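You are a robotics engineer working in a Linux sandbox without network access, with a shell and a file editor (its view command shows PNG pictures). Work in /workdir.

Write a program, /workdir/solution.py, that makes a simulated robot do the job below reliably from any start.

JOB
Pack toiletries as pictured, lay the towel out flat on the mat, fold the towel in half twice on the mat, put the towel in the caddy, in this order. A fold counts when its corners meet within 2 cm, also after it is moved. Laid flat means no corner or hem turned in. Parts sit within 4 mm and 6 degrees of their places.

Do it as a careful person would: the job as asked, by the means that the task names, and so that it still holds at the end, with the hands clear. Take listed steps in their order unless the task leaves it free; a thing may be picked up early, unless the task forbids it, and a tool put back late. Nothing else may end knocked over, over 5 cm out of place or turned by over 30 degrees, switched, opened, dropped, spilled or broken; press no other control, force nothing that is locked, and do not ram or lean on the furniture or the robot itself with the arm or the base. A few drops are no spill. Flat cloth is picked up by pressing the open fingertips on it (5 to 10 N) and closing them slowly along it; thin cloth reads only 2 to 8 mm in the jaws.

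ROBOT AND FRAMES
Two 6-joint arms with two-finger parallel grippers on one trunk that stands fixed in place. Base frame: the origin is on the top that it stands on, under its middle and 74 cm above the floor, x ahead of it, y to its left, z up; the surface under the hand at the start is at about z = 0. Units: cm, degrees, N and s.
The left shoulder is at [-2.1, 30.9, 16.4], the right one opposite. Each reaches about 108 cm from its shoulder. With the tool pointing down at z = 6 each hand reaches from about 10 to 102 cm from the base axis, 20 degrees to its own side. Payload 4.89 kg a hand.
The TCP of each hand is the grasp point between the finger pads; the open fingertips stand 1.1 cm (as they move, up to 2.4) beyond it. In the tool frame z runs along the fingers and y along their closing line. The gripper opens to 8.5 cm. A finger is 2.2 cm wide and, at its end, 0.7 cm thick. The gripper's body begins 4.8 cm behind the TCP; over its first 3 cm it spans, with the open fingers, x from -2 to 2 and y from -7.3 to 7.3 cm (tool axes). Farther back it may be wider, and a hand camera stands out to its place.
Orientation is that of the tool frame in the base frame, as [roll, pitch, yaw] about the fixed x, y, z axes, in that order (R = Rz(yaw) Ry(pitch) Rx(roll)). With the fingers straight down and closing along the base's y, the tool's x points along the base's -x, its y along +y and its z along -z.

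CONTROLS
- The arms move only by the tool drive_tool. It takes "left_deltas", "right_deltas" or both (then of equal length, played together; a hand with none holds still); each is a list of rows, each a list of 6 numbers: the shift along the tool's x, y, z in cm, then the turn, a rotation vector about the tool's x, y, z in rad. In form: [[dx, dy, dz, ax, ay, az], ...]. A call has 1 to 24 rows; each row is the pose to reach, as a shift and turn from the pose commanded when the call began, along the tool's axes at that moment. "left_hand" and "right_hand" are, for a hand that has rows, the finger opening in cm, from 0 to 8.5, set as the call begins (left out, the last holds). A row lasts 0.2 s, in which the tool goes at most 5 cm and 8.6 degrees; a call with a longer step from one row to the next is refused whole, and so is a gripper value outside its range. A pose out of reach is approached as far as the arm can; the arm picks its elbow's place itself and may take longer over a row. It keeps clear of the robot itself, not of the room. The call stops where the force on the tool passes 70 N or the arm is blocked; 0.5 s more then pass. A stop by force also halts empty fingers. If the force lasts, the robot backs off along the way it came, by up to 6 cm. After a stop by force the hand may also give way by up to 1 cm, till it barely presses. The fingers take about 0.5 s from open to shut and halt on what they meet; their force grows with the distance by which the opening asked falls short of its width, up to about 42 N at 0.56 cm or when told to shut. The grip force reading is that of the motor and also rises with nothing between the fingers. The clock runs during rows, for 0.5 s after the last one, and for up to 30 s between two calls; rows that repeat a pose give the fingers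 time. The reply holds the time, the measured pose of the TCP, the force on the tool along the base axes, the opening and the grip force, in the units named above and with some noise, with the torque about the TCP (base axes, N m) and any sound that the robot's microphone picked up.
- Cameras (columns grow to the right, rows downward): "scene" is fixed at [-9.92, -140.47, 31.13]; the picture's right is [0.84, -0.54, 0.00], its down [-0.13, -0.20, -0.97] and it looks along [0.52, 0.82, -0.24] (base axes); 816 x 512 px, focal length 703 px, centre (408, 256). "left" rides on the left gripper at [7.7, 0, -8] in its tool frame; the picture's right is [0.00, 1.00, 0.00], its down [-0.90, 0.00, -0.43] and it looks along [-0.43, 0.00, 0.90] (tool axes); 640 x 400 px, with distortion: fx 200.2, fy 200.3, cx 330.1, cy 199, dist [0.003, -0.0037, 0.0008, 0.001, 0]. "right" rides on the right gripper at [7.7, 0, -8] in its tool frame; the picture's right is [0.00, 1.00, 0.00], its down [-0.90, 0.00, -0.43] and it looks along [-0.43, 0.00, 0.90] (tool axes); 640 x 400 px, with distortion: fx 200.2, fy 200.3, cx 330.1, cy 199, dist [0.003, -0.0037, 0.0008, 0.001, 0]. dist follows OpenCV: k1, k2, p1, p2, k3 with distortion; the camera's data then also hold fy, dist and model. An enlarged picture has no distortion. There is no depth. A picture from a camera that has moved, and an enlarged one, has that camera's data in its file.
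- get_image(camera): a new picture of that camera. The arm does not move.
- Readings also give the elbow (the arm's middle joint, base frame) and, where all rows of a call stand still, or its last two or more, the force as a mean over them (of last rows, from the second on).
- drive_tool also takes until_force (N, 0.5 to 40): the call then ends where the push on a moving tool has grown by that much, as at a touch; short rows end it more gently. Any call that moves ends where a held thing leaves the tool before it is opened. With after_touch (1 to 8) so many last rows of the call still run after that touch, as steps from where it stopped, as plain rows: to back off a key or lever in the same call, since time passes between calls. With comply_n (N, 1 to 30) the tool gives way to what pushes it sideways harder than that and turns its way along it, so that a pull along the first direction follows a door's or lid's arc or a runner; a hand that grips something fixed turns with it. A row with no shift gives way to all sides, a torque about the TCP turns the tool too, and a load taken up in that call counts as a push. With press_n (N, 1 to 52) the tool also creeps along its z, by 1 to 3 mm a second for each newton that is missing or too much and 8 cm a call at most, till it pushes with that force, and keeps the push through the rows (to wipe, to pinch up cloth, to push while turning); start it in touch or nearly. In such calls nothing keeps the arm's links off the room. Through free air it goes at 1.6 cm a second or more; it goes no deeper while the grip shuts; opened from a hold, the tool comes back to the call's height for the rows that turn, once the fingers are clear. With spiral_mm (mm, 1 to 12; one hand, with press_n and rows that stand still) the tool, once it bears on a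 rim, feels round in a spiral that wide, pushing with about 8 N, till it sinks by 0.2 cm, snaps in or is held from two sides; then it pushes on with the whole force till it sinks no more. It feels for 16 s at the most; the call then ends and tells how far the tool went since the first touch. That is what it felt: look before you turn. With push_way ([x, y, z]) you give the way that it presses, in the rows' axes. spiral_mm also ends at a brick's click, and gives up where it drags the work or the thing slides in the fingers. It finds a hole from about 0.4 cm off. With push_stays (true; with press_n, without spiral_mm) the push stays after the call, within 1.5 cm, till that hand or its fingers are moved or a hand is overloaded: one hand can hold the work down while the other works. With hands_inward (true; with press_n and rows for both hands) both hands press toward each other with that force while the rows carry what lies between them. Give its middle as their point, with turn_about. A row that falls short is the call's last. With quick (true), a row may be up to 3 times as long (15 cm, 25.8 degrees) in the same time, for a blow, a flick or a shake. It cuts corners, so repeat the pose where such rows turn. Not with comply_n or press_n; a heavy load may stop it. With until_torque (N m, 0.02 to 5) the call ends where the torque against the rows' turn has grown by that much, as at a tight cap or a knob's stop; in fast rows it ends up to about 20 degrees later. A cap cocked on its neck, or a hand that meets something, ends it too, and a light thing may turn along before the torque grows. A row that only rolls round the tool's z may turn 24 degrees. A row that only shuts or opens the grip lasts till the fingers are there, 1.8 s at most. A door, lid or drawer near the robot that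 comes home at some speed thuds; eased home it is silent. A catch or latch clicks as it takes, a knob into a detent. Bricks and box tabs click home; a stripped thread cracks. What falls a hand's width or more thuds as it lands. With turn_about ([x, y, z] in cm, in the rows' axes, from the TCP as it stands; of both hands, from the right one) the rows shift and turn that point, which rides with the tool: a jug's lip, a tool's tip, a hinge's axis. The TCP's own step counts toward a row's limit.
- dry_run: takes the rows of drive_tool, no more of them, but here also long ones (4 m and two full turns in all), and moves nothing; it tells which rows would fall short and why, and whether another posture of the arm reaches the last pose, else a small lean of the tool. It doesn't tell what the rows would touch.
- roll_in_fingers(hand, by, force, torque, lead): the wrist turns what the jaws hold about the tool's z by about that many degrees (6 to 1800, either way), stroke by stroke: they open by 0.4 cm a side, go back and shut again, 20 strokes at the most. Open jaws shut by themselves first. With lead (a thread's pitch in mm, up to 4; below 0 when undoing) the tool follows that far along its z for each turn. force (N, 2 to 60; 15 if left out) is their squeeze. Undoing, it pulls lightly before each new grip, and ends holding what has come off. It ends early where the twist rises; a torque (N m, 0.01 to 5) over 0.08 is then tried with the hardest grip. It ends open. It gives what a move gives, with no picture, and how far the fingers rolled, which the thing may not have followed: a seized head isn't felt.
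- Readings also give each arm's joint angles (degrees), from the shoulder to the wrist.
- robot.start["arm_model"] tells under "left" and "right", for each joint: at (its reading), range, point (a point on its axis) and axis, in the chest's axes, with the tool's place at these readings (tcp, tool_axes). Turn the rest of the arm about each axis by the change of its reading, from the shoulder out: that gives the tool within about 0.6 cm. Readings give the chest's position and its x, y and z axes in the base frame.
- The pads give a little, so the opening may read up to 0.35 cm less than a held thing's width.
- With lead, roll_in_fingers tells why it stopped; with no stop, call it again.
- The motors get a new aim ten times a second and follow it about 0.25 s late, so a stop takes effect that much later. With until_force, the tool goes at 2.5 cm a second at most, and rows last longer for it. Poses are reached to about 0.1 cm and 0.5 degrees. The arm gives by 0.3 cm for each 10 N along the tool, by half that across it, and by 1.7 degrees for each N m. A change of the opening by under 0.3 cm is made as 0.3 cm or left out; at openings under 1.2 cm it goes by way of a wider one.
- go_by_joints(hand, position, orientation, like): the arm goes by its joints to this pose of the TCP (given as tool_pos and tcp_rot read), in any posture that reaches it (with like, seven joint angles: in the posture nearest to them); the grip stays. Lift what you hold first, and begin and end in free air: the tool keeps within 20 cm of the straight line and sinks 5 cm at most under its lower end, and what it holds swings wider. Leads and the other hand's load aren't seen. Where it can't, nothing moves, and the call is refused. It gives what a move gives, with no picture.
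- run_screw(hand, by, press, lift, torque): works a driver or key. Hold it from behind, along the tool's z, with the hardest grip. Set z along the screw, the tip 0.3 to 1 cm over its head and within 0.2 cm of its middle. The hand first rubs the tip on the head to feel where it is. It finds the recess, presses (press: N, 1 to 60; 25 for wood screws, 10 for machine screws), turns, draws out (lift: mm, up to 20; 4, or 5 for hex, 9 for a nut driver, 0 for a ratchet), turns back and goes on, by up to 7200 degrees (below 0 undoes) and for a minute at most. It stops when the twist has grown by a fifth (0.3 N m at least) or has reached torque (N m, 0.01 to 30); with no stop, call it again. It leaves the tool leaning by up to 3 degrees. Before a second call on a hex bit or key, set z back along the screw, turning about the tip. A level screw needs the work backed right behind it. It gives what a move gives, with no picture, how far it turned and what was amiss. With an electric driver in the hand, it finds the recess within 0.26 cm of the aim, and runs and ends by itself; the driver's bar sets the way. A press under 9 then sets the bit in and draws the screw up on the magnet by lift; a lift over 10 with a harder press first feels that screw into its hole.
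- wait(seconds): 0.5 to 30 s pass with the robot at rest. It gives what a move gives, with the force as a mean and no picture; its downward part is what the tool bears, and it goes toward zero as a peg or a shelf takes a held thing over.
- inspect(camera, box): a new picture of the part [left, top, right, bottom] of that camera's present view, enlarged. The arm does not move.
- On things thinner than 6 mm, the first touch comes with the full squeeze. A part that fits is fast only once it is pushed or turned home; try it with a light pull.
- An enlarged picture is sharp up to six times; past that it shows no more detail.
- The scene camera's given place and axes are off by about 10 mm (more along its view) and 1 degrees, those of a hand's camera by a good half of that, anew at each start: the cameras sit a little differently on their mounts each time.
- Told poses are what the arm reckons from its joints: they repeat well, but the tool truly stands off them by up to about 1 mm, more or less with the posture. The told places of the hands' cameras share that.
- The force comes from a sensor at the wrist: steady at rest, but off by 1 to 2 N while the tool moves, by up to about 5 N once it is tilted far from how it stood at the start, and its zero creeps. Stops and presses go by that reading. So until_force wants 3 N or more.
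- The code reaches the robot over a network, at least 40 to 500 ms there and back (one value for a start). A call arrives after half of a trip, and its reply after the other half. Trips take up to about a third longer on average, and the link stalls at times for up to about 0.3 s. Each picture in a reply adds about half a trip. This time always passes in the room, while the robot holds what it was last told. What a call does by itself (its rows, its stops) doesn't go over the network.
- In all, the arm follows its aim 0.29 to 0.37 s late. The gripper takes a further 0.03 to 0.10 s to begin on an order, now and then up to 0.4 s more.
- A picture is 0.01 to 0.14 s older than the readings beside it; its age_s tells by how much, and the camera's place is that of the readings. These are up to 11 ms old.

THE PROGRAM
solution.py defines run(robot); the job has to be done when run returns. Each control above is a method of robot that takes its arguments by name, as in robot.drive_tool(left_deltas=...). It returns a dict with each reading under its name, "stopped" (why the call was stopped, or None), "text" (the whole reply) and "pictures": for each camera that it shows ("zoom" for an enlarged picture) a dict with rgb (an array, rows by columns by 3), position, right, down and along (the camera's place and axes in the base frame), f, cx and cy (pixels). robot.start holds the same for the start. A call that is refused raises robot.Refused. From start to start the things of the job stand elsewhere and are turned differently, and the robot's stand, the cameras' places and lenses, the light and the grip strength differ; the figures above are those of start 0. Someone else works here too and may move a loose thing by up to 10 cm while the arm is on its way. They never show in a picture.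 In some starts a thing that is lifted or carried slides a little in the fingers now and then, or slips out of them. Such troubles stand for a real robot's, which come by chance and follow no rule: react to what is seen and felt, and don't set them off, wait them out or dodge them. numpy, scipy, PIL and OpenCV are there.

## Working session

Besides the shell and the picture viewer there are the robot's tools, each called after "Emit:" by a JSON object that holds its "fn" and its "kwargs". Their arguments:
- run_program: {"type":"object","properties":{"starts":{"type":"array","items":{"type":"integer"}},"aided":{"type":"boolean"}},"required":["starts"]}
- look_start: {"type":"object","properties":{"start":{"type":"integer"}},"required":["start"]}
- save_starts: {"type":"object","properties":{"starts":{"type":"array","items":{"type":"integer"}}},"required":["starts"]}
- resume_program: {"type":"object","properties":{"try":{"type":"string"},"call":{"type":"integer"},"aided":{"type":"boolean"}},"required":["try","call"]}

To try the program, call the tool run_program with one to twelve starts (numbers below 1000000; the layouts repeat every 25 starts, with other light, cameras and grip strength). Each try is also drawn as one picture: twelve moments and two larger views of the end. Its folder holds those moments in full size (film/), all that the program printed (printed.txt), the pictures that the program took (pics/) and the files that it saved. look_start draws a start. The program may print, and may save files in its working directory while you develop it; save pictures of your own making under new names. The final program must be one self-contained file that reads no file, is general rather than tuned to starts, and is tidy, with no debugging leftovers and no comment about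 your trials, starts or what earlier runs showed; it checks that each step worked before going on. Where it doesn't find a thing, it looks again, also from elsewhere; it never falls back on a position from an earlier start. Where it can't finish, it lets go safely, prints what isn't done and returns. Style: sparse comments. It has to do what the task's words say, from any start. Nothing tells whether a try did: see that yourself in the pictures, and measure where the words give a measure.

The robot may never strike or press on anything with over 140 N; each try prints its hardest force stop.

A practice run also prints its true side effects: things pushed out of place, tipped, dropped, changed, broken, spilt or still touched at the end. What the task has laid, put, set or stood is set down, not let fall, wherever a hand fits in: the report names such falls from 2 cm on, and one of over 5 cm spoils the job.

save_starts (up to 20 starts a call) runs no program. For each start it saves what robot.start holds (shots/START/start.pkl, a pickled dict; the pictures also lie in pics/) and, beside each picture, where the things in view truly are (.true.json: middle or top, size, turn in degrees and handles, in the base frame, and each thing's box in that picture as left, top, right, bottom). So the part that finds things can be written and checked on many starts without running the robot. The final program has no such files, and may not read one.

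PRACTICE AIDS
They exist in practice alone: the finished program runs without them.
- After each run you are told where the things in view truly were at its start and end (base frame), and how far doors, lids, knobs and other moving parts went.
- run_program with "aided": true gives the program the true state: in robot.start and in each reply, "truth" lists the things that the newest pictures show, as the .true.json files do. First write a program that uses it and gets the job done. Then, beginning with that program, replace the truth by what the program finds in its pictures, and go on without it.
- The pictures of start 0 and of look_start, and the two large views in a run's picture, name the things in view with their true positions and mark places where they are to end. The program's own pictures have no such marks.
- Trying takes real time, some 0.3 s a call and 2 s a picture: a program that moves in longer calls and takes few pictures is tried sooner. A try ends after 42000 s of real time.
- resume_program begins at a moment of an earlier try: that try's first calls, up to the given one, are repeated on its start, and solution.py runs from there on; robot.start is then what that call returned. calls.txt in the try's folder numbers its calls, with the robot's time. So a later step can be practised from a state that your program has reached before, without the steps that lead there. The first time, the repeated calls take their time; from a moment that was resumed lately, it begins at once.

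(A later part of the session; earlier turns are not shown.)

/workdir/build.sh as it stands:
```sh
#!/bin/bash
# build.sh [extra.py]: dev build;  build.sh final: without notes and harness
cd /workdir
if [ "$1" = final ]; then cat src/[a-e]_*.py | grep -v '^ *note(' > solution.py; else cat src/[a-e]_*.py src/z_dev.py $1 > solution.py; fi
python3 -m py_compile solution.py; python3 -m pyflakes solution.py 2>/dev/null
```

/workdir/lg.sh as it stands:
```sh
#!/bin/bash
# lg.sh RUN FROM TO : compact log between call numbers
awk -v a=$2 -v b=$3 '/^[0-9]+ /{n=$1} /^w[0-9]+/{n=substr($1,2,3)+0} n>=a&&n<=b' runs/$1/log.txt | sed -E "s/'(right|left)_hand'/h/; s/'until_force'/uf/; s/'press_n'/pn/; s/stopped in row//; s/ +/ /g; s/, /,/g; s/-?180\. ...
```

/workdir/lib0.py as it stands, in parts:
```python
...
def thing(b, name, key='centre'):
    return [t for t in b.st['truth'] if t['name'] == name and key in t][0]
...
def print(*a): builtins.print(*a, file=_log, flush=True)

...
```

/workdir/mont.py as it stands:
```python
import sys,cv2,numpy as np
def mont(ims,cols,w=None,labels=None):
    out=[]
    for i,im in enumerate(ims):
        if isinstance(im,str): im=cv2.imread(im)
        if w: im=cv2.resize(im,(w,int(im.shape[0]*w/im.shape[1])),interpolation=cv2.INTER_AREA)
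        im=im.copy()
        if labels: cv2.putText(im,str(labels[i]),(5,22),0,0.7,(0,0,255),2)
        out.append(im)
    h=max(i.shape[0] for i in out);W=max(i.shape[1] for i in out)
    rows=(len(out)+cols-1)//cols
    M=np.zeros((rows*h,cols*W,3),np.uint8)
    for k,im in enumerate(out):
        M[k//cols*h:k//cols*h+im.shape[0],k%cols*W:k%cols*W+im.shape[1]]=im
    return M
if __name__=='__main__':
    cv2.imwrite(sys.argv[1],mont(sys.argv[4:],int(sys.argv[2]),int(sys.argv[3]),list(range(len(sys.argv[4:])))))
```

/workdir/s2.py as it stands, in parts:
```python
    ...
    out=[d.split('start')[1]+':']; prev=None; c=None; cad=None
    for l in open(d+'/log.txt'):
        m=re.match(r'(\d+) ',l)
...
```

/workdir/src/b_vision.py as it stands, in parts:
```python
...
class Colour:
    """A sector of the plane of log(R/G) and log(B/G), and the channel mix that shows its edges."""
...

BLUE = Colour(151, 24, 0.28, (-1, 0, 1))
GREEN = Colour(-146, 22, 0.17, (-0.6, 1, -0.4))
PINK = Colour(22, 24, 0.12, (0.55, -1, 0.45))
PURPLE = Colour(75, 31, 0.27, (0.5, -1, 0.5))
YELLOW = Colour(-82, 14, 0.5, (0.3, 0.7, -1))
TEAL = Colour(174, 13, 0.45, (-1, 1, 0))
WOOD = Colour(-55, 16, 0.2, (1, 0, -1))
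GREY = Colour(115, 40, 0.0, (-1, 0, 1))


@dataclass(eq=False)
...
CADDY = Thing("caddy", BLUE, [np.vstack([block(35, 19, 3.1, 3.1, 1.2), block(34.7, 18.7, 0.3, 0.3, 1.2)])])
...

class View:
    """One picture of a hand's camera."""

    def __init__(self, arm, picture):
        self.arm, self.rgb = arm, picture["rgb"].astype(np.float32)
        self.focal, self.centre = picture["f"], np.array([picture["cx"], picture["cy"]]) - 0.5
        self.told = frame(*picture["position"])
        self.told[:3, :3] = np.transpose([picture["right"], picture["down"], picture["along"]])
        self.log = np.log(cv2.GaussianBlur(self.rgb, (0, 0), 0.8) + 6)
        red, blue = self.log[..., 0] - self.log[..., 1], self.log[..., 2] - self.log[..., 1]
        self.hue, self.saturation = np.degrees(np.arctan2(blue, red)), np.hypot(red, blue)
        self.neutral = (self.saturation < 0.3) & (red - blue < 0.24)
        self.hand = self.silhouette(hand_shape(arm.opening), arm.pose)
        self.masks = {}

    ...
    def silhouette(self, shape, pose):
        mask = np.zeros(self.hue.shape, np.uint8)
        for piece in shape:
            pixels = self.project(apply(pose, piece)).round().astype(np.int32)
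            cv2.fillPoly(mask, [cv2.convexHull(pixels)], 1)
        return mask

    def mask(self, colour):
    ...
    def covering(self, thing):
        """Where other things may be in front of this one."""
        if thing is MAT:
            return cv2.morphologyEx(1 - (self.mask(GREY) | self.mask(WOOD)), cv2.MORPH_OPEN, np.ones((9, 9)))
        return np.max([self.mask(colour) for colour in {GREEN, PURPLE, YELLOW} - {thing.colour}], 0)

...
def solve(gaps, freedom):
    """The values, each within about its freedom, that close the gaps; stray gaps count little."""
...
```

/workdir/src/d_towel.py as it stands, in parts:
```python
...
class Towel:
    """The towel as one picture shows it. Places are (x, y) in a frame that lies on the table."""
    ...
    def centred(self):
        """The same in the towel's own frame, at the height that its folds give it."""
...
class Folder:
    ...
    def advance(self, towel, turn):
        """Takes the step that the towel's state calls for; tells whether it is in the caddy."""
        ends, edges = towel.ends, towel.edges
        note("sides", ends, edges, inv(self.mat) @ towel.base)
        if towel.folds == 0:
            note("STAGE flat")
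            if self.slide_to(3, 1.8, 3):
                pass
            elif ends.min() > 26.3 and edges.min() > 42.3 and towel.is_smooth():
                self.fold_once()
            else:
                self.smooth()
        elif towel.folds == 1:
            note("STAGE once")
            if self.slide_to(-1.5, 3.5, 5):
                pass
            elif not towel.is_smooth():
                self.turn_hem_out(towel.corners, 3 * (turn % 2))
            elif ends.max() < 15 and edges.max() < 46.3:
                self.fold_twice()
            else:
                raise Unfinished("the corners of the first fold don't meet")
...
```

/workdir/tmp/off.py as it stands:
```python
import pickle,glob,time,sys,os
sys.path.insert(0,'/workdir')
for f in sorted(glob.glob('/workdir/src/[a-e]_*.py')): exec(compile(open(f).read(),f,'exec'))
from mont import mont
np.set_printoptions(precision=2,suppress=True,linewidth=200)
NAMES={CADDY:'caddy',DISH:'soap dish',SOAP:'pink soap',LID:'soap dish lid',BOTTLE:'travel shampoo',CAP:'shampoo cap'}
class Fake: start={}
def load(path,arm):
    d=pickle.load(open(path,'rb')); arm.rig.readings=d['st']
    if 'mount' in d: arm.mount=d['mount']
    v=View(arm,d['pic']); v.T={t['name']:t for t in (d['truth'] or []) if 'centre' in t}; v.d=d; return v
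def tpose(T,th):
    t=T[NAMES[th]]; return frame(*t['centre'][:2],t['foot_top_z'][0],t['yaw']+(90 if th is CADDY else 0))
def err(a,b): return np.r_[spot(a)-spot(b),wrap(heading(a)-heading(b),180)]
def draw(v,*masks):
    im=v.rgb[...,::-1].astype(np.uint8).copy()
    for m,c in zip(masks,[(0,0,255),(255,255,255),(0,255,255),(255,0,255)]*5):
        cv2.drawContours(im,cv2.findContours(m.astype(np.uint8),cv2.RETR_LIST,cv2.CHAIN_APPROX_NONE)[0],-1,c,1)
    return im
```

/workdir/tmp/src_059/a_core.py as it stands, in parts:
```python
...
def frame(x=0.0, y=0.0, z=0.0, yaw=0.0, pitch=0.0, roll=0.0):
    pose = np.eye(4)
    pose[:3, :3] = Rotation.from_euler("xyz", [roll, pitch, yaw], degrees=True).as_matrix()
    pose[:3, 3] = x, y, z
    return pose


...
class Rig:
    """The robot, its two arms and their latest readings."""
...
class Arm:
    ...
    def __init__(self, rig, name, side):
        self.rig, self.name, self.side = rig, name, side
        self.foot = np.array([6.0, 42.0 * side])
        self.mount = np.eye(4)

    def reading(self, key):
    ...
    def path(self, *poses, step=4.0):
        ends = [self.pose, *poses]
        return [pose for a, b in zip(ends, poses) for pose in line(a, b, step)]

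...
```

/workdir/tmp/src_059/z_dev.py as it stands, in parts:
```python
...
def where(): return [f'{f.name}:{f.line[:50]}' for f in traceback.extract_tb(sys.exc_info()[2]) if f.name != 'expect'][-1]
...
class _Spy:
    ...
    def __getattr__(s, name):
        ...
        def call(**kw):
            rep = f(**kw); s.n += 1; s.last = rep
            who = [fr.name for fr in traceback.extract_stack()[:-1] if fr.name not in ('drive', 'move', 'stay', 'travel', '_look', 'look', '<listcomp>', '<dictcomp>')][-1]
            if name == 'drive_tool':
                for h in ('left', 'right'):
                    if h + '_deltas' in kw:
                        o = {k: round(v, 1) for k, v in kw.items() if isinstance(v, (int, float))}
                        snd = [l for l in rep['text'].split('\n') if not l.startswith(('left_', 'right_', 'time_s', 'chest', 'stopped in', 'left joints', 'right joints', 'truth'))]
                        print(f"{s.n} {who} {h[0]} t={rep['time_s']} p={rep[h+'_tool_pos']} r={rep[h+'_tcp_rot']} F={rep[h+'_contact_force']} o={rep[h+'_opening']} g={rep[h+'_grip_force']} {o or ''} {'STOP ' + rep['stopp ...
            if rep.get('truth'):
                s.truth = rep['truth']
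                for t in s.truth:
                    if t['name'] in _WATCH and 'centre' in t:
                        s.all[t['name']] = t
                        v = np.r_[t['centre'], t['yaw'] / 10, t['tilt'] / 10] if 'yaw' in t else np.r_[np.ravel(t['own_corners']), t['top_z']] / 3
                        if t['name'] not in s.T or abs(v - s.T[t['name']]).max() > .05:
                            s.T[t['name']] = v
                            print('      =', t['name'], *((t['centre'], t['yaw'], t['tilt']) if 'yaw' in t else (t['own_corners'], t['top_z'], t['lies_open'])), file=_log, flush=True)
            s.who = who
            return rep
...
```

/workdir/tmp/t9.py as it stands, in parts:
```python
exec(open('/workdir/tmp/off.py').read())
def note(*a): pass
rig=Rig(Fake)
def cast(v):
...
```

```bash
cd /workdir && cat > ed.py <<'E'
A,V,P,T,R=['/workdir/src/'+n+'.py' for n in ('a_core','b_vision','c_pack','d_towel','e_run')]
def sub(path, a, b):
    s=open(path).read(); assert s.count(a)==1,(path,a,s.count(a)); open(path,'w').write(s.replace(a,b))
def between(path, a, b, new):
    s=open(path).read(); i=s.index(a); j=s.index(b,i) if b else len(s); open(path,'w').write(s[:i]+new+s[j:])
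E
python3 - <<'E'
from ed import *
sub(A,"        self.mount = np.eye(4)\n","        self.mount, self.cast = np.eye(4), None\n")
sub(V,'''class View:
''','''def colour_cast(log):
    """The tint that a camera gives to the white things in its picture."""
    tint = log - log[..., 1:2]
    pale = (norm(tint, axis=2) < 0.25) & (log.max(2) < OVEREXPOSED)
    return np.median(tint[pale & (log[..., 1] > np.percentile(log[pale, 1], 97) - 0.3)], axis=0)


class View:
''')
sub(V,'''        red, blue = self.log[..., 0]''','''        if arm.cast is None:
            arm.cast = colour_cast(self.log)
        self.log -= np.where(self.log > OVEREXPOSED, np.minimum(arm.cast, 0), arm.cast)
        red, blue = self.log[..., 0]''')
sub(V,"GREY = Colour(115, 40, 0.0, (-1, 0, 1))\n","GREY = Colour(115, 40, 0.0, (-1, 0, 1))\nOVEREXPOSED = np.log(252)\n")
sub(V,"PINK = Colour(22, 24, 0.12,","PINK = Colour(24, 22, 0.1,")
sub(V,"PURPLE = Colour(75, 31, 0.27,","PURPLE = Colour(76, 30, 0.25,")
sub(V,"TEAL = Colour(174, 13, 0.45,","TEAL = Colour(173, 12, 0.45,")
sub(V,"WOOD = Colour(-55, 16, 0.2,","WOOD = Colour(-58, 16, 0.19,")
sub(V,"(red - blue < 0.24)","(red - blue < 0.19)")
s=open('tmp/off.py').read()
s=s.replace("    v=View(arm,d['pic']);","""    key=os.path.dirname(path)
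    if getattr(arm,'key',None)!=key:
        arm.key=key; f0=sorted(glob.glob(key+'/w*'+path[-6:]))[0]
        arm.cast=colour_cast(np.log(cv2.GaussianBlur(pickle.load(open(f0,'rb'))['pic']['rgb'].astype(np.float32),(0,0),.8)+6))
    v=View(arm,d['pic']);""")
s+="def note(*a): pass\n"
open('tmp/off.py','w').write(s)
E
cat > tmp/t10.py <<'E'
exec(open('/workdir/tmp/off.py').read())
rig=Rig(Fake); ims=[]
for d in sorted(glob.glob('/workdir/runs/052_start*')):
    fs=sorted(glob.glob(d+'/w*find_caddy*.pkl')); o=[d[-7:]]
    v=load(fs[-1],rig.right); m=cv2.erode(v.silhouette(CADDY.shape,tpose(v.T,CADDY))&(1-v.hand),np.ones((9,9)))>0
    P=lambda x:np.percentile(x[m],[2,50,98])
    o+=['caddy',P(v.hue%360).round(),P(v.saturation)]
    for f in sorted(glob.glob(d+'/w*overview*.pkl'))[-1:]:
        v=load(f,rig.left if f.endswith('l.pkl') else rig.right); t=Towel(v,frame(38.5,v.T['towel']['centre'][1]+5)).centred()
        m=cv2.erode(t.area&(v.saturation>.3),np.ones((5,5)))>0; o+=['teal',P(v.hue%360).round(),P(v.saturation)]
        m=cv2.erode(t.area&(v.saturation<.3),np.ones((5,5)))>0; o+=['white',P(v.log[...,0]-v.log[...,2])]
        m=cv2.erode(v.mask(GREY),np.ones((15,15)))>0; o+=['mat',P(v.saturation)]
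        m=cv2.erode(v.mask(WOOD),np.ones((15,15)))>0; o+=['wood',P(v.log[...,0]-v.log[...,2])]
    print(*o)
E
python3 tmp/t10.py | tr -s ' '
```

```text
start12 caddy [146. 152. 156.] [0.4 0.48 0.74] teal [171. 172. 173.] [0.78 0.9 0.95] white [-0.03 0. 0.02] mat [0.1 0.12 0.14] wood [0.43 0.48 0.58]
start14 caddy [141. 148. 152.] [0.32 0.51 0.77] teal [171. 172. 173.] [0.76 0.92 0.98] white [-0.03 0. 0.02] mat [0.1 0.12 0.14] wood [0.44 0.5 0.58]
start16 caddy [145. 151. 304.] [0.26 0.49 0.74] teal [171. 172. 173.] [0.78 0.9 0.94] white [-0.02 0. 0.02] mat [0.1 0.12 0.13] wood [0.44 0.49 0.58]
start19 caddy [143. 149. 307.] [0.26 0.49 0.76]
_start2 caddy [140. 147. 152.] [0.37 0.49 0.77] teal [171. 172. 173.] [0.78 0.91 0.96] white [-0.03 0. 0.02] mat [0.1 0.12 0.13] wood [0.46 0.51 0.6 ]
start20 caddy [142. 148. 152.] [0.42 0.52 0.78] teal [170. 172. 173.] [0.77 0.91 0.97] white [-0.02 0. 0.01] mat [0.12 0.13 0.14] wood [0.41 0.47 0.56]
start22 caddy [145. 150. 154.] [0.43 0.51 0.77] teal [171. 173. 173.] [0.73 0.89 0.93] white [-0.04 0.01 0.05] mat [0.1 0.12 0.13] wood [0.42 0.48 0.55]
start24 caddy [147. 152. 302.] [0.19 0.47 0.7 ]
_start3 caddy [145. 151. 304.] [0.23 0.51 0.74] teal [171. 172. 173.] [0.76 0.92 0.97] white [-0.03 -0. 0.02] mat [0.1 0.12 0.14] wood [0.44 0.5 0.59]
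_start4 caddy [142. 148. 151.] [0.41 0.49 0.74]
_start8 caddy [144. 150. 152.] [0.46 0.56 0.81] teal [171. 172. 173.] [0.82 0.93 0.98] white [-0.02 -0.01 0. ] mat [0.12 0.13 0.15] wood [0.43 0.48 0.56]
_start9 caddy [141. 148. 307.] [0.25 0.49 0.74] teal [171. 172. 174.] [0.76 0.88 0.95] white [-0.03 0.01 0.02] mat [0.1 0.12 0.13] wood [0.43 0.49 0.58]
```

```bash
cd /workdir && python3 - <<'E'
from ed import *
sub(V,"BLUE = Colour(151, 24, 0.28,","BLUE = Colour(146, 17, 0.28,")
sub(V,"TEAL = Colour(173, 12, 0.45,","TEAL = Colour(174, 11, 0.45,")
sub(V,"{GREEN, PURPLE, YELLOW} - {thing.colour}","{GREEN, PURPLE, YELLOW, TEAL} - {thing.colour}")
E
./build.sh
```

```text
(no output)
```

Emit:
{"fn": "run_program", "kwargs": {"starts": [124,119,120,103,104,114], "aided": true}}

```text
start 124: the program ran to its end; ended at 479 s after 220 calls; force stops 0; side effects: none; picture: runs/060_start124/film.png
truly, at the start (base frame, cm): caddy middle [34.4, -61.9, 1.6], turned -93.0 degrees; soap dish middle [29.7, -38.5, 1.3], turned -90.0 degrees; pink soap middle [38.2, -38.5, 1.6], turned -85.0 degrees; travel shampoo middle [44.3, -46.5, 5.1], turned 0.0 degrees; soap dish lid middle [46.5, -38.4, 1.5], turned -90.0 degrees; shampoo cap middle [33.3, -46.6, 1.3], turned 90.0 degrees; towel middle [37.8, 11.1, 0.5], its own corners [[23.9, 33.9, 0.9], [24.3, -10.3, 0.4], [51.9, -10.5, 0.4], [49.6, 30.0, 0.4]], 100% lying open; mat top [38.5, -3.0, 0.2], turned -90.0 degrees; caddy top [29.7, -61.7, 0.4], turned -93.0 degrees
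truly, at the end (base frame, cm): caddy middle [34.5, -62.0, 1.6], turned -94.0 degrees; soap dish middle [47.5, -59.0, 1.3], turned -94.0 degrees; pink soap middle [47.5, -59.0, 2.0], turned -94.0 degrees; travel shampoo middle [46.8, -68.5, 5.1], turned -94.0 degrees; soap dish lid middle [47.5, -59.0, 2.6], turned -94.0 degrees; shampoo cap middle [46.8, -68.5, 9.5], turned 87.0 degrees; towel middle [25.1, -5.2, 1.3], its own corners [[29.0, -16.2, 2.5], [29.9, -15.9, 0.4], [29.9, -16.6, 1.0], [31.1, -16.4, 1.5]], 28% lying open; mat top [38.5, -3.0, 0.2], turned -90.0 degrees; caddy top [29.8, -61.7, 0.4], turned -94.0 degrees; emergency lantern middle [47.3, 46.4, 7.5], turned -90.0 degrees; wifi router middle [48.1, 57.8, 7.3], turned -90.0 degrees; mosquito trap middle [46.8, 34.4, 6.8], turned -88.0 degrees; green lead middle [32.0, 43.8, 0.2]; green small plug middle [34.2, 58.5, 0.5], turned 0.0 degrees; yellow small plug middle [24.7, 54.2, 0.6], turned 0.0 degrees; green wide plug middle [29.8, 58.7, 0.5], turned 0.0 degrees

start 119: the program ran to its end; ended at 453 s after 199 calls; force stops 0; side effects: none; picture: runs/060_start119/film.png
truly, at the start (base frame, cm): caddy middle [36.5, -37.1, 1.6], turned -92.0 degrees; soap dish middle [22.2, -14.2, 1.3], turned -87.0 degrees; pink soap middle [30.7, -13.8, 1.6], turned -82.0 degrees; travel shampoo middle [37.1, -21.6, 5.1], turned 3.0 degrees; soap dish lid middle [39.0, -13.4, 1.5], turned -87.0 degrees; shampoo cap middle [26.1, -22.1, 1.3], turned 93.0 degrees; towel middle [37.0, 34.7, 0.5], its own corners [[17.9, 53.5, 0.3], [27.9, 11.3, 0.4], [54.9, 16.2, 0.4], [44.6, 54.8, 2.0]], 100% lying open; mat top [38.5, 22.0, 0.2], turned -90.0 degrees; caddy top [31.8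, -36.9, 0.4], turned -92.0 degrees; caddy leaflet middle [64.6, -27.0, 13.3], turned -90.0 degrees; white toiletry tray middle [30.8, -16.3, 0.6], turned -87.0 degrees; mosquito trap middle [47.0, 59.5, 6.8], turned -90.0 degrees
truly, at the end (base frame, cm): caddy middle [36.6, -37.1, 1.6], turned -92.0 degrees; soap dish middle [49.5, -33.7, 1.3], turned -92.0 degrees; pink soap middle [49.6, -33.8, 2.0], turned -92.0 degrees; travel shampoo middle [49.0, -43.4, 5.1], turned -93.0 degrees; soap dish lid middle [49.5, -33.7, 2.6], turned -92.0 degrees; shampoo cap middle [49.0, -43.4, 9.5], turned 91.0 degrees; towel middle [25.0, 20.0, 1.4], its own corners [[29.3, 8.8, 2.7], [29.7, 9.3, 0.4], [29.3, 8.5, 1.1], [30.7, 8.5, 1.7]], 27% lying open; mat top [38.5, 22.0, 0.2], turned -90.0 degrees; caddy top [31.9, -36.9, 0.4], turned -92.0 degrees; caddy leaflet middle [64.6, -27.0, 13.3], turned -90.0 degrees; mosquito trap middle [47.0, 59.5, 6.8], turned -90.0 degrees; white toiletry tray middle [30.8, -16.3, 0.6], turned -87.0 degrees

start 120: the program ran to its end; ended at 409 s after 200 calls; force stops 0; side effects: none; picture: runs/060_start120/film.png
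truly, at the start (base frame, cm): caddy middle [26.9, -92.2, 1.6], turned -95.0 degrees; soap dish middle [31.5, -68.5, 1.3], turned -90.0 degrees; pink soap middle [40.0, -68.5, 1.6], turned -85.0 degrees; travel shampoo middle [46.0, -76.6, 5.1], turned 0.0 degrees; soap dish lid middle [48.3, -68.5, 1.5], turned -90.0 degrees; shampoo cap middle [35.0, -76.6, 1.3], turned 90.0 degrees; towel middle [32.4, -21.6, 0.4], its own corners [[18.9, 1.6, 0.6], [17.9, -42.5, 0.4], [45.4, -44.2, 0.4], [46.3, -0.2, 0.3]], 100% lying open; mat top [38.5, -33.0, 0.2], turned -90.0 degrees; caddy top [22.2, -91.8, 0.4], turned -95.0 degrees; mosquito trap middle [47.0, 4.5, 6.8], turned -90.0 degrees; emergency lantern middle [47.3, 16.4, 7.5], turned -90.0 degrees; green lead middle [32.0, 13.8, 0.2]; white toiletry tray middle [40.0, -71.0, 0.6], turned -90.0 degrees; yellow lead middle [22.5, 10.3, 0.2]; wifi router middle [48.1, 27.8, 7.3], turned -90.0 degrees
truly, at the end (base frame, cm): caddy middle [26.8, -92.3, 1.6], turned -95.0 degrees; soap dish middle [39.8, -89.6, 1.3], turned -96.0 degrees; pink soap middle [39.7, -89.5, 2.0], turned -96.0 degrees; travel shampoo middle [38.9, -99.2, 5.1], turned -95.0 degrees; soap dish lid middle [39.8, -89.6, 2.6], turned -96.0 degrees; shampoo cap middle [38.9, -99.2, 9.5], turned 85.0 degrees; towel middle [26.8, -18.6, 1.3], its own corners [[30.8, -29.3, 2.2], [31.2, -29.7, 0.4], [31.3, -30.4, 1.0], [31.9, -29.9, 1.6]], 27% lying open; mat top [38.5, -33.0, 0.2], turned -90.0 degrees; caddy top [22.2, -91.9, 0.4], turned -95.0 degrees; charging chart middle [63.9, 39.0, 18.7], turned -90.0 degrees; battery pack middle [47.1, 61.2, 6.9], turned -90.0 degrees; wifi router middle [48.1, 27.8, 7.3], turned -90.0 degrees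; green small plug middle [34.2, 28.5, 0.5], turned 0.0 degrees; green wide plug middle [29.8, 28.7, 0.5], turned 0.0 degrees; yellow small plug middle [24.7, 24.2, 0.6], turned 0.0 degrees; emergency lantern middle [47.3, 16.4, 7.5], turned -90.0 degrees

start 103: the program ran to its end; ended at 453 s after 213 calls; force stops 0; side effects: none; picture: runs/060_start103/film.png
truly, at the start (base frame, cm): caddy middle [36.1, -41.2, 1.6], turned -90.0 degrees; soap dish middle [32.0, -18.7, 1.3], turned -90.0 degrees; pink soap middle [40.5, -18.7, 1.6], turned -85.0 degrees; travel shampoo middle [46.5, -26.8, 5.1], turned 0.0 degrees; soap dish lid middle [48.8, -18.7, 1.5], turned -90.0 degrees; shampoo cap middle [35.5, -26.8, 1.3], turned 90.0 degrees; towel middle [37.9, 29.8, 0.4], its own corners [[21.8, 51.1, 1.0], [26.3, 7.3, 0.4], [53.8, 9.3, 0.4], [48.1, 50.4, 0.3]], 100% lying open; mat top [38.5, 17.0, 0.2], turned -90.0 degrees; caddy top [31.4, -41.2, 0.4], turned -90.0 degrees; caddy leaflet middle [64.6, -32.0, 13.3], turned -90.0 degrees; white toiletry tray middle [40.5, -21.2, 0.6], turned -90.0 degrees; mosquito trap middle [46.6, 55.4, 6.9], turned -94.0 degrees
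truly, at the end (base frame, cm): caddy middle [36.2, -41.2, 1.6], turned -90.0 degrees; soap dish middle [49.0, -37.3, 1.3], turned -90.0 degrees; pink soap middle [49.0, -37.4, 2.0], turned -90.0 degrees; travel shampoo middle [49.0, -46.8, 5.1], turned -90.0 degrees; soap dish lid middle [49.0, -37.3, 2.6], turned -90.0 degrees; shampoo cap middle [49.0, -46.8, 9.5], turned 90.0 degrees; towel middle [23.6, 15.6, 1.3], its own corners [[27.5, 4.7, 2.4], [27.2, 4.5, 0.4], [27.2, 4.0, 1.1], [29.6, 4.1, 1.0]], 28% lying open; mat top [38.5, 17.0, 0.2], turned -90.0 degrees; caddy top [31.5, -41.2, 0.4], turned -90.0 degrees; caddy leaflet middle [64.6, -32.0, 13.3], turned -90.0 degrees; white toiletry tray middle [40.5, -21.2, 0.6], turned -90.0 degrees; mosquito trap middle [46.6, 55.2, 6.8], turned -94.0 degrees

start 104: the program ran to its end; ended at 669 s after 272 calls; force stops 0; side effects: none; picture: runs/060_start104/film.png
truly, at the start (base frame, cm): caddy middle [35.3, -51.2, 1.6], turned -92.0 degrees; soap dish middle [31.5, -28.5, 1.3], turned -90.0 degrees; pink soap middle [40.0, -28.5, 1.6], turned -85.0 degrees; travel shampoo middle [46.0, -36.6, 5.1], turned 0.0 degrees; soap dish lid middle [48.3, -28.5, 1.5], turned -90.0 degrees; shampoo cap middle [35.0, -36.6, 1.3], turned 90.0 degrees; towel middle [33.2, 20.2, 0.4], its own corners [[20.4, 43.8, 0.5], [18.2, -0.3, 0.4], [45.7, -2.5, 0.4], [47.0, 40.6, 0.1]], 100% lying open; mat top [38.5, 7.0, 0.2], turned -90.0 degrees; caddy top [30.6, -51.0, 0.4], turned -92.0 degrees; caddy leaflet middle [64.6, -42.0, 13.3], turned -90.0 degrees; white toiletry tray middle [40.0, -31.0, 0.6], turned -90.0 degrees
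truly, at the end (base frame, cm): caddy middle [35.3, -51.2, 1.6], turned -92.0 degrees; soap dish middle [48.2, -47.9, 1.3], turned -92.0 degrees; pink soap middle [48.2, -47.9, 2.0], turned -92.0 degrees; travel shampoo middle [47.9, -57.4, 5.1], turned -92.0 degrees; soap dish lid middle [48.2, -47.9, 2.6], turned -92.0 degrees; shampoo cap middle [47.9, -57.4, 9.5], turned 88.0 degrees; towel middle [24.6, 5.0, 1.3], its own corners [[28.3, -6.1, 2.2], [28.3, -6.2, 0.4], [29.0, -6.6, 1.0], [29.6, -6.3, 1.5]], 28% lying open; mat top [38.5, 7.0, 0.2], turned -90.0 degrees; caddy top [30.6, -51.1, 0.4], turned -92.0 degrees; caddy leaflet middle [64.6, -42.0, 13.3], turned -90.0 degrees; white toiletry tray middle [40.0, -31.0, 0.6], turned -90.0 degrees; mosquito trap middle [46.8, 44.5, 6.8], turned -91.0 degrees

start 114: the program ran to its end; ended at 439 s after 201 calls; force stops 0; side effects: none; picture: runs/060_start114/film.png
truly, at the start (base frame, cm): caddy middle [33.2, -91.1, 1.6], turned -89.0 degrees; soap dish middle [31.5, -68.5, 1.3], turned -90.0 degrees; pink soap middle [40.0, -68.5, 1.6], turned -85.0 degrees; travel shampoo middle [46.0, -76.6, 5.1], turned 0.0 degrees; soap dish lid middle [48.3, -68.5, 1.5], turned -90.0 degrees; shampoo cap middle [35.0, -76.6, 1.3], turned 90.0 degrees; towel middle [33.8, -19.8, 0.4], its own corners [[23.7, 5.0, 0.8], [16.6, -38.5, 0.3], [43.6, -44.0, 0.4], [50.4, -0.5, 0.3]], 100% lying open; mat top [38.5, -33.0, 0.2], turned -90.0 degrees; caddy top [28.5, -91.2, 0.4], turned -89.0 degrees; mosquito trap middle [47.0, 4.5, 6.8], turned -90.0 degrees; emergency lantern middle [47.3, 16.4, 7.5], turned -90.0 degrees; green lead middle [32.0, 13.8, 0.2]; wifi router middle [48.1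, 27.8, 7.3], turned -90.0 degrees; yellow lead middle [22.5, 10.3, 0.2]; white toiletry tray middle [40.0, -71.0, 0.6], turned -90.0 degrees; green small plug middle [34.2, 28.5, 0.5], turned 0.0 degrees
truly, at the end (base frame, cm): caddy middle [33.3, -91.1, 1.6], turned -89.0 degrees; soap dish middle [46.0, -87.0, 1.3], turned -89.0 degrees; travel shampoo middle [46.2, -96.6, 5.1], turned -89.0 degrees; soap dish lid middle [46.0, -87.0, 2.6], turned -89.0 degrees; shampoo cap middle [46.2, -96.6, 9.5], turned 93.0 degrees; towel middle [25.1, -17.8, 1.3], its own corners [[29.3, -28.6, 2.2], [29.7, -28.9, 0.4], [30.0, -29.3, 1.0], [30.8, -28.8, 1.5]], 27% lying open; mat top [38.5, -33.0, 0.2], turned -90.0 degrees; caddy top [28.6, -91.2, 0.4], turned -89.0 degrees; charging chart middle [63.9, 39.0, 18.7], turned -90.0 degrees; battery pack middle [47.1, 61.2, 6.9], turned -90.0 degrees; wifi router middle [48.1, 27.8, 7.3], turned -90.0 degrees; green small plug middle [34.2, 28.5, 0.5], turned 0.0 degrees; green wide plug middle [29.8, 28.7, 0.5], turned 0.0 degrees; yellow small plug middle [24.7, 24.2, 0.6], turned 0.0 degrees; emergency lantern middle [47.3, 16.4, 7.5], turned -90.0 degrees; mosquito trap middle [47.0, 4.5, 6.8], turned -90.0 degrees
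```

```bash
cd /workdir && python3 s2.py 060; sed -i "s/'right joints', 'truth'))/'right joints', 'truth', 'head pan', 'stops so far'))/" src/z_dev.py; sed -i 's/| sed -E "/| sed -E "s\/\\[.head pan[^]]*\\].\\]\/\/; /' lg.sh; ./lg.sh 060_start120 186 200 170
```

```text
103: f f p0.42 p0.42 @155 once (-0.1 -0.9)(-0.4 -0.3) p0.84 @173 twice (0.5 -0.2)(-0.4 -0.3)(1.3 -2.1) =2.5 t3.9 SB@181:present @186 twice (0.3 0.2)(-0.1 -0.5)(2.4 -0.4) =2.5 t3.6 SB@194:present @199 twice (0.4 0.2)(0.0 -0.5)(2.5 -0.2) =2.5 t3.5 SB@207:present @212 twice (0.3 0.2)(0.0 -0.5)(2.4 -0.4) =2.4 t3.1 # UNFINISHED the corners of the second fold don't meet
104: f f p0.44 p0.64 @151 once (-0.4 -1.6)(0.1 -0.8) p0.87 @167 twice (0.2 -0.1)(0.1 -0.8)(0.7 -1.1) =1.3 t3.4 SB@175:present @180 twice (0.1 0.1)(0.7 -0.4)(1.2 -0.1) =1.2 t3.3 SB@188:present @193 twice (0.0 0.2)(0.7 -0.4)(1.2 0.0) =1.2 t3.3 SB@201:present @206 twice (0.0 0.3)(0.7 -0.3)(1.2 0.0) =1.2 t3.3 SB@214:present @219 twice (0.1 0.2)(0.7 -0.4)(1.2 -0.1) =1.2 t3.3 SB@227:present . SB@240:present @245 twice (0.0 0.2)(0.7 -0.4)(1.2 -0.1) =1.2 t3.3 SB@253:present . SB@266:present . # UNFINISHED the corners of the second fold don't meet
114: f f p0.4 p0.4 @158 once (-0.3 -1.0)(-0.2 -0.5) p0.76 @174 twice (0.2 0.4)(-0.1 -0.6)(0.7 -0.9) =1.4 t3.5 SB@182:present @187 twice (-0.4 0.3)(0.4 -0.5)(1.1 0.0) =1.5 t3.4 SB@195:present @200 twice (-0.4 0.4)(0.4 -0.4)(1.1 0.2) =1.5 t3.4 # UNFINISHED the corners of the second fold don't meet
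119: f f p0.48 p0.48 @154 once (-0.1 -1.1)(-0.8 -0.2) p0.92 @172 twice (-0.6 -0.1)(-0.8 -0.3)(0.0 -1.3) =1.3 t3.8 SB@180:present @185 twice (-0.4 -0.5)(-0.4 -0.7)(0.9 -0.8) =1.3 t3.6 SB@193:present @198 twice (-0.4 -0.5)(-0.4 -0.8)(1.0 -0.8) =1.4 t3.5 # UNFINISHED the corners of the second fold don't meet
120: f f f p0.44 p0.48 @170 once (-0.3 -1.2)(-0.3 -0.5) p0.93 @186 twice (0.1 0.5)(-0.4 -0.5)(0.3 -0.6) =1.1 t3.4 SB@194:present @199 twice (-0.5 0.4)(0.1 -0.7)(0.7 -0.1) =1.3 t3.3 # UNFINISHED the corners of the second fold don't meet
124: SB@22:pack f f f p0.47 p0.43 @175 once (0.0 -1.1)(-0.6 -0.4) p0.97 @193 twice (-0.6 0.5)(-0.5 -0.4)(0.4 -1.3) =2.1 t4.0 SB@201:present @206 twice (-0.9 -0.3)(0.0 -0.7)(1.2 -0.5) =2.1 t3.8 SB@214:present . # UNFINISHED the corners of the second fold don't meet
186 overview r t=383.8 p=[41.63,-28.97,28.07] r=[179.8,-0.3,-180.0] F=[-1.1,0.0,-0.1] o=8.51 g=0.0 {h: 8.5} 
w187_overview_r
 # sides [13.4 13.48] [21.12 21.32] [-2.69 -9.23 0. 3.15]
 # STAGE twice 1.20
188 park l t=385.6 p=[36.03,45.06,32.0] r=[-179.7] F=[-0.1,0.3,0.3] o=4.51 g=0.2 
189 approach r t=389.9 p=[35.94,-42.1,8.4] r=[93.2] F=[-0.1,0.7,1.0] o=7.51 g=0.2 {h: 7.5} 
190 touch r t=391.2 p=[36.0,-42.12,4.32] r=[-179.8,-0.2,93.2] F=[-0.6,0.4,0.3] o=7.51 g=0.1 {h: 7.5} 
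191 touch r t=392.9 p=[36.06,-42.15,3.24] r=[-179.9,-0.2,93.2] F=[-1.3,0.9,3.1] o=7.55 g=1.3 {uf: 3.5} STOP row 6 (right hand): touch 
192 draw r t=398.2 p=[27.04,-18.66,3.12] r=[145.3] F=[-0.5,0.5,4.2] o=7.55 g=1.2 {pn: 5} 
 = towel [[30.7,-29.3,2.2],[31.2,-29.7,0.4],[31.3,-30.4,1.0],[31.9,-29.8,1.6]] 3.3 0.27
193 lift r t=399.5 p=[26.99,-18.69,7.97] r=[145.3] F=[-0.8,0.8,0.3] o=7.51 g=0.1 
194 present r t=401.9 p=[40.09,-27.89,15.94] r=[-180.0,-0.2,144.8] F=[-0.9,0.9,0.7] o=7.51 g=0.0 
w195_present_r
 # STAGE presented [-0.08 -5.68 0. 86.96] [[-4.61 6.42] [-5.3 -6.75] [ 5.3 -6.67] [ 4.7 7.09]] 3.58
 # SETBACK present:expect(apart(towel.base,goal) < 3)
196 let_go l t=403.2 p=[36.03,45.06,32.0] r=[-179.7] F=[-0.2,0.1,0.3] o=4.51 g=0.1 {h: 4.5,'left_hand': 4.5} 
196 let_go r t=403.2 p=[40.08,-27.88,15.94] r=[-180.0,-0.2,144.8] F=[-0.6,0.8,0.4] o=4.51 g=0.0 {h: 4.5,'left_hand': 4.5} 
197 lift l t=404.5 p=[36.03,45.03,35.98] r=[-179.7] F=[0.3,-0.3,-0.3] o=4.51 g=0.0 
197 lift r t=404.5 p=[40.06,-27.91,20.0] r=[144.8] F=[-0.6,1.1,0.3] o=4.51 g=0.1 
198 park l t=406.2 p=[36.04,45.03,31.99] r=[-179.7] F=[0.4,0.0,0.7] o=4.51 g=0.0 
199 overview r t=408.5 p=[41.66,-28.88,27.94] r=[179.8] F=[-0.8,1.1,0.1] o=8.51 g=0.1 {h: 8.5} 
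w200_overview_r
 # sides [17.54 13.15] [10.55 21.47] [-9.3 12.59 0. 53.73]
 # STAGE twice 1.50
 # UNFINISHED the corners of the second fold don't meet
```

```bash
cd /workdir && cat > tv.py <<'E'
# tv.py COLS RUN:START:NNN.. : saved views with the towel patch drawn
import sys
exec(open('/workdir/tmp/off.py').read())
rig=Rig(Fake); ims=[]; names=[]
for a in sys.argv[2:]:
    r,s,n=a.split(':')
    for f in sorted(glob.glob(f'/workdir/runs/{r}_start{s}/w{n}*.pkl')):
        v=load(f,rig.left if f.endswith('l.pkl') else rig.right)
        try: m=Towel(v,frame(36,v.T['towel']['centre'][1] if v.T else v.told[1,3])).area
        except Setback: m=0*v.hand
        ims.append(draw(v,m)); names.append(f.split('start')[1][:-4])
cv2.imwrite('/workdir/tmp/m.jpg',mont(ims,int(sys.argv[1]),min(540,1600//int(sys.argv[1])),names)); print(len(ims))
E
python3 tv.py 3 060:120:195 060:120:200 060:103:174 060:124:194 060:103:213 060:103:156
```

```text
6
```

View /workdir/tmp/m.jpg

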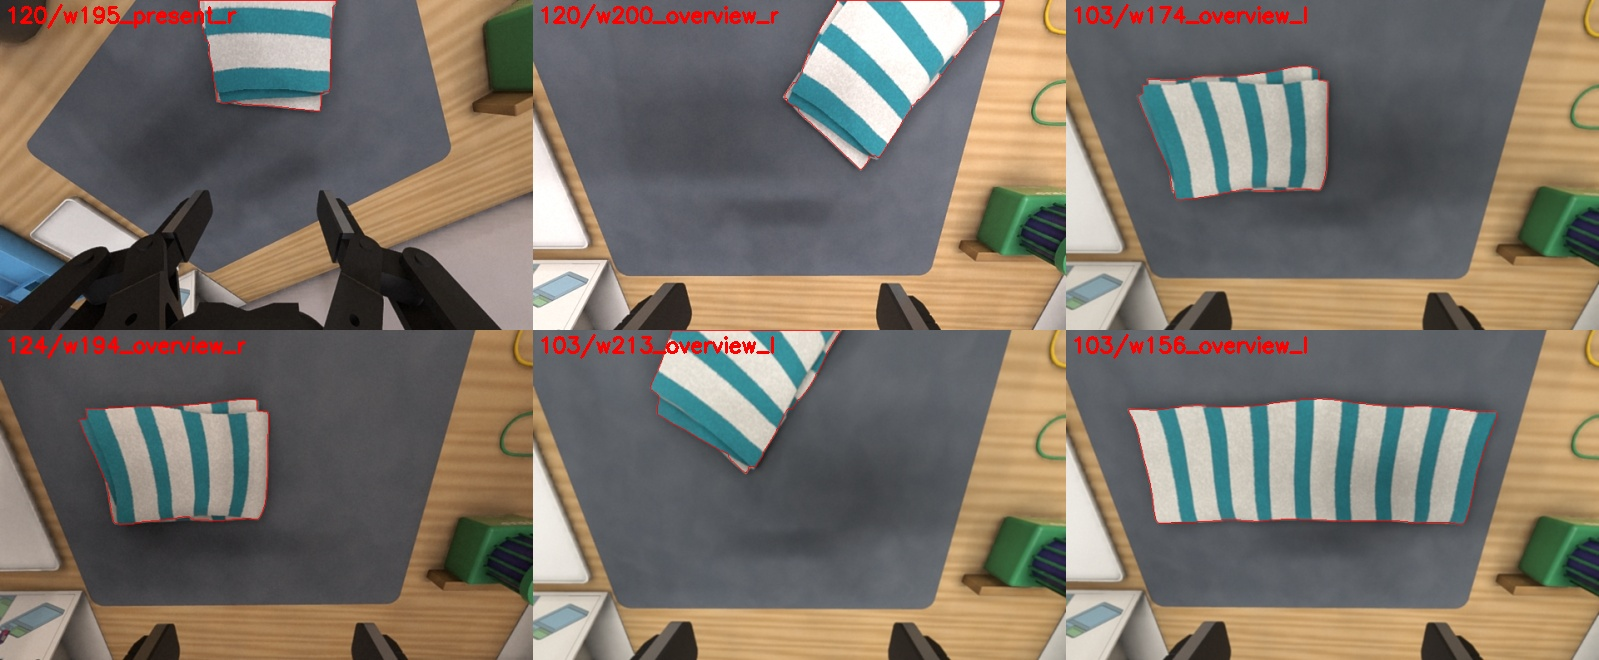

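```bash
cd /workdir && cat > f1.py <<'E'
# f1.py RUN.. : fold-1 feedback against outcome
import sys,glob,re,ast,numpy as np
np.set_printoptions(precision=2,suppress=True,linewidth=200)
for r in sys.argv[1:]:
  for d in sorted(glob.glob(f'runs/{r}_*')):
    W={'l':[],'r':[]}; c=None; F={}
    for l in open(d+'/log.txt'):
        if l.startswith('      = towel'): c=np.array(ast.literal_eval(l[l.index('[['):l.index(']]')+2]))
        if 'STAGE flat' in l: c0=c
        m=re.search(r'WIDTH ([lr]) \[(.*)\] (\S+)',l)
        if m: W[m.group(1)].append([*map(float,m.group(2).split()),float(m.group(3))]); held=c
        m=re.match(r'\d+ bring_over ([lr]).*F=(\[.*?\]) o=(\S+) g=(\S+)',l)
        if m: F[m.group(1)]=(ast.literal_eval(m.group(2))[1],m.group(3),m.group(4))
        if 'STAGE once' in l and W['l']:
            e=c0[0]-c0[1]+c0[3]-c0[2]; w=(c0[3]-c0[0]+c0[2]-c0[1])/2; sk=w@e/np.linalg.norm(e)
            print(d[5:8],d.split('start')[1].rjust(3),'sk%.1f'%sk,'n',len(W['l']),'L',W['l'][0][2],W['l'][-1],'R',W['r'][0][2],W['r'][-1],'Fy',F['l'][0],F['r'][0],'g',F['r'][2],'o',F['l'][1],F['r'][1],'->',(c[3]-c[0])[:2].round(1),(c[2]-c[1])[:2].round(1)); break
E
python3 f1.py 046 051 052 060 | tr -d ',' | tr -s ' '
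```

```text
046 0 sk-1.4 n 2 L 13.53 [6.88 -3.17 13.45] R 13.45 [6.78 1.3 13.34] Fy 0.0 0.8 g 0.0 o 4.48 4.48 -> [-0.2 -1.4] [ 0. -0.8]
046 10 sk-1.2 n 1 L 13.42 [6.69 -3.49 13.42] R 13.47 [6.63 1.62 13.47] Fy -0.4 0.2 g 0.1 o 4.53 4.5 -> [-0.5 -1.3] [-0.5 -0.4]
046 11 sk0.8 n 2 L 13.8 [6.51 -3.17 13.73] R 13.95 [7.09 1.5 13.28] Fy 0.2 0.8 g 0.1 o 4.45 4.45 -> [-0.4 -1.2] [ 0.1 -0.9]
046 13 sk-0.0 n 1 L 13.41 [7.0 -3.38 13.41] R 13.34 [7.24 1.33 13.34] Fy 0.5 -0.5 g 0.1 o 4.45 4.56 -> [-0.4 -1.8] [ 0.4 -1. ]
046 2 sk-0.6 n 1 L 13.53 [6.99 -3.03 13.53] R 13.51 [6.88 1.36 13.51] Fy 0.9 1.2 g 0.1 o 4.49 4.49 -> [-0.1 -1.4] [ 0.1 -0.6]
046 3 sk-0.6 n 2 L 13.64 [6.75 -3.19 13.48] R 13.44 [7.03 1.4 13.46] Fy -0.4 1.0 g 0.0 o 4.55 4.53 -> [-0.3 -1.6] [ 0. -0.8]
046 4 sk-0.4 n 2 L 13.7 [6.58 -3.12 13.7] R 13.38 [7.17 1.36 13.37] Fy -0.1 0.7 g 0.0 o 4.48 4.56 -> [-0.5 -1.6] [ 0.2 -0.9]
046 5 sk-1.5 n 1 L 13.45 [6.87 -2.95 13.45] R 13.41 [6.7 1.44 13.41] Fy -0.3 0.0 g 0.1 o 4.45 4.45 -> [-0.2 -0.9] [-0.7 -0.3]
046 7 sk-1.3 n 2 L 13.46 [6.58 -3.32 13.36] R 13.42 [6.79 1.42 13.36] Fy 0.4 0.0 g 0.1 o 4.51 4.48 -> [-0.2 -1.3] [-0.1 -0.6]
046 9 sk0.5 n 3 L 13.57 [6.96 -3.13 13.46] R 13.68 [7.57 1.25 13.3] Fy 0.2 -0.4 g 0.0 o 4.48 4.52 -> [-0.2 -1.7] [ 0.3 -0.9]
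051 0 sk-1.3 n 2 L 13.46 [6.95 -3.17 13.44] R 13.5 [6.7 1.42 13.48] Fy -1.0 1.0 g 41.7 o 0.44 0.41 -> [ 0. -1.2] [ 0. -0.7]
051 1 sk-1.3 n 2 L 13.68 [6.82 -3.31 13.55] R 13.36 [6.86 1.31 13.55] Fy -1.1 0.7 g 40.2 o 0.6 0.4 -> [-0.1 -1.4] [-0.2 -0.7]
051 10 sk-1.1 n 1 L 13.45 [6.73 -3.53 13.45] R 13.54 [6.78 1.59 13.54] Fy -0.5 -0.2 g 32.6 o 0.43 0.43 -> [-0.5 -1.4] [-0.3 -0.5]
051 11 sk0.9 n 2 L 13.76 [6.66 -3.24 13.72] R 14.03 [7.14 1.4 13.37] Fy -0.6 1.2 g 24.9 o 0.44 0.47 -> [-0.2 -1.4] [ 0.2 -0.8]
051 12 sk-0.5 n 1 L 13.55 [6.79 -3.3 13.55] R 13.42 [7.05 1.02 13.42] Fy -1.1 1.0 g 31.6 o 0.38 0.48 -> [-0.1 -1.5] [ 0.3 -1. ]
051 15 sk-1.4 n 2 L 13.67 [6.81 -3.24 13.5] R 13.3 [7.02 1.3 13.6] Fy -1.2 1.1 g 33.0 o 0.4 0.4 -> [ 0. -1.3] [-0.3 -0.8]
051 19 sk-1.6 n 1 L 13.45 [7.13 -3.11 13.45] R 13.34 [6.85 1.56 13.34] Fy -2.9 2.7 g 28.8 o 0.44 0.44 -> [ 0. -0.9] [-0.6 -0.2]
051 2 sk-0.6 n 1 L 13.51 [7.04 -3.07 13.51] R 13.48 [7.08 1.31 13.48] Fy -1.4 2.5 g 39.8 o 0.41 0.44 -> [ 0. -1.5] [ 0.3 -0.6]
051 22 sk-1.6 n 2 L 13.46 [6.8 -3.13 13.4] R 13.23 [7.17 1.24 13.48] Fy -1.4 1.0 g 37.6 o 0.4 0.44 -> [-0.1 -1.1] [-0.1 -0.5]
051 23 sk-0.4 n 2 L 13.7 [6.65 -3.24 13.64] R 13.25 [7.45 1.37 13.29] Fy -0.8 1.2 g 24.6 o 0.48 0.44 -> [-0.1 -1.7] [ 0.2 -0.9]
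051 4 sk-0.3 n 2 L 13.76 [6.33 -3.22 13.71] R 13.37 [7.17 1.38 13.28] Fy -3.1 2.9 g 35.7 o 0.44 0.44 -> [-0.8 -1.8] [ 0.1 -1.2]
051 8 sk-1.9 n 2 L 13.58 [7.05 -3.15 13.53] R 12.99 [7.46 1.32 13.27] Fy -2.9 2.3 g 41.9 o 0.4 0.44 -> [ 4.1 -2.8] [ 0.1 -0.8]
052 12 sk-0.5 n 2 L 13.73 [6.08 -3.22 13.68] R 13.24 [7.29 1.31 13.32] Fy -1.1 2.1 g 41.7 o 0.45 0.45 -> [-0.6 -1.3] [ 0. -0.7]
052 14 sk-1.1 n 1 L 13.53 [6.7 -2.96 13.53] R 13.53 [6.68 1.59 13.53] Fy 0.0 0.3 g 40.2 o 0.4 0.4 -> [-0.2 -1.1] [-0.7 -0.3]
052 16 sk-0.5 n 2 L 13.79 [6.26 -3.23 13.77] R 13.29 [7.23 1.35 13.29] Fy -2.7 1.2 g 24.4 o 0.44 0.48 -> [-0.7 -2. ] [ 0.1 -1.1]
052 2 sk-0.6 n 2 L 13.7 [6.29 -3.18 13.67] R 13.41 [7.07 1.37 13.5] Fy -2.3 3.0 g 40.0 o 0.41 0.41 -> [-0.6 -1.3] [ 0. -0.7]
052 20 sk-1.1 n 2 L 13.67 [6.14 -3.11 13.58] R 13.53 [6.72 1.44 13.48] Fy -1.6 1.1 g 36.2 o 0.4 0.43 -> [-0.5 -1. ] [-0.5 -0.3]
052 22 sk-1.6 n 2 L 13.41 [6.64 -3.19 13.43] R 13.26 [6.99 1.35 13.46] Fy 0.3 0.4 g 37.8 o 0.44 0.44 -> [-0.3 -1.2] [-0.2 -0.7]
052 3 sk-0.5 n 2 L 13.64 [6.52 -3.13 13.58] R 13.44 [7.08 1.35 13.42] Fy -4.0 3.4 g 33.0 o 0.45 0.45 -> [-0.5 -1.5] [-0.1 -0.7]
052 8 sk-1.9 n 2 L 13.55 [6.76 -3.17 13.47] R 13.08 [7.39 1.3 13.38] Fy -2.4 2.1 g 41.5 o 0.4 0.44 -> [ 5.2 -1.7] [ 0. -0.4]
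052 9 sk0.5 n 2 L 13.45 [6.67 -3.15 13.34] R 14.05 [6.67 1.31 13.42] Fy -1.0 0.5 g 32.6 o 0.44 0.44 -> [-0.2 -1.6] [-0.1 -0.8]
060 103 sk-0.7 n 2 L 13.6 [6.59 -3.07 13.37] R 13.59 [6.88 1.75 13.51] Fy -1.7 0.6 g 43.9 o 0.42 0.42 -> [-0.1 -0.9] [-0.4 -0.3]
060 104 sk-0.5 n 1 L 13.6 [6.52 -3.18 13.6] R 13.45 [6.93 1.46 13.45] Fy -2.6 3.6 g 36.7 o 0.44 0.44 -> [-0.4 -1.6] [ 0.1 -0.8]
060 114 sk-1.2 n 2 L 13.64 [6.8 -2.95 13.59] R 13.29 [7.0 1.67 13.7] Fy 0.2 -0.4 g 42.3 o 0.4 0.4 -> [-0.3 -1. ] [-0.2 -0.5]
060 119 sk-1.7 n 1 L 13.44 [6.93 -3.23 13.44] R 13.39 [6.8 1.72 13.39] Fy -1.2 0.3 g 19.9 o 0.44 0.48 -> [-0.1 -1.1] [-0.8 -0.2]
060 120 sk-1.1 n 2 L 13.66 [6.65 -3.03 13.73] R 13.47 [6.86 1.68 13.53] Fy -0.3 1.0 g 30.8 o 0.44 0.44 -> [-0.3 -1.2] [-0.3 -0.5]
060 124 sk-0.6 n 2 L 13.51 [6.97 -3.04 13.51] R 13.54 [6.72 1.76 13.46] Fy -0.6 0.0 g 28.1 o 0.43 0.43 -> [ 0. -1.1] [-0.6 -0.4]
```

```bash
cd /workdir && python3 f1.py 046 051 052 060 > tmp/f1.txt; python3 - <<'E'
import re,numpy as np
np.set_printoptions(precision=2,suppress=True,linewidth=200)
D=np.array([[float(x) for x in re.findall(r'-?\d+\.?\d*',l)] for l in open('tmp/f1.txt')]); D=D[D[:,-4]<2]
sk,hLx,hLy,sL,hRx,hRy,sR=D[:,[2,5,6,7,9,10,11]].T; Y=D[:,-4:]
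X=np.c_[sk,hLx,hLy,sL,hRx,hRy,sR]; m=X.mean(0); print(m,X.std(0))
for k,n in enumerate(('c3x','c3y','c2x','c2y')):
    A=X-m; w=np.linalg.solve(A.T@A+0.03*np.eye(7),A.T@(Y[:,k]-Y[:,k].mean())); print(n,Y[:,k].mean().round(2),Y[:,k].std().round(2),w,(A@w-Y[:,k]).std().round(2))
E
```

```text
[-0.75  6.69 -3.18 13.54  6.97  1.43 13.43] [0.68 0.25 0.13 0.12 0.23 0.16 0.1 ]
c3x -0.28 0.21 [-0.    0.54  0.35 -0.27 -0.05 -0.13  0.15] 0.12
c3y -1.35 0.27 [-0.11 -0.09  0.68 -0.37 -0.21  0.48  0.21] 0.17
c2x -0.12 0.32 [ 0.18  0.17 -0.32  0.31  0.43 -0.85  0.3 ] 0.15
c2y -0.66 0.25 [-0.11 -0.04  0.42 -0.51 -0.17  0.69  0.09] 0.13
```

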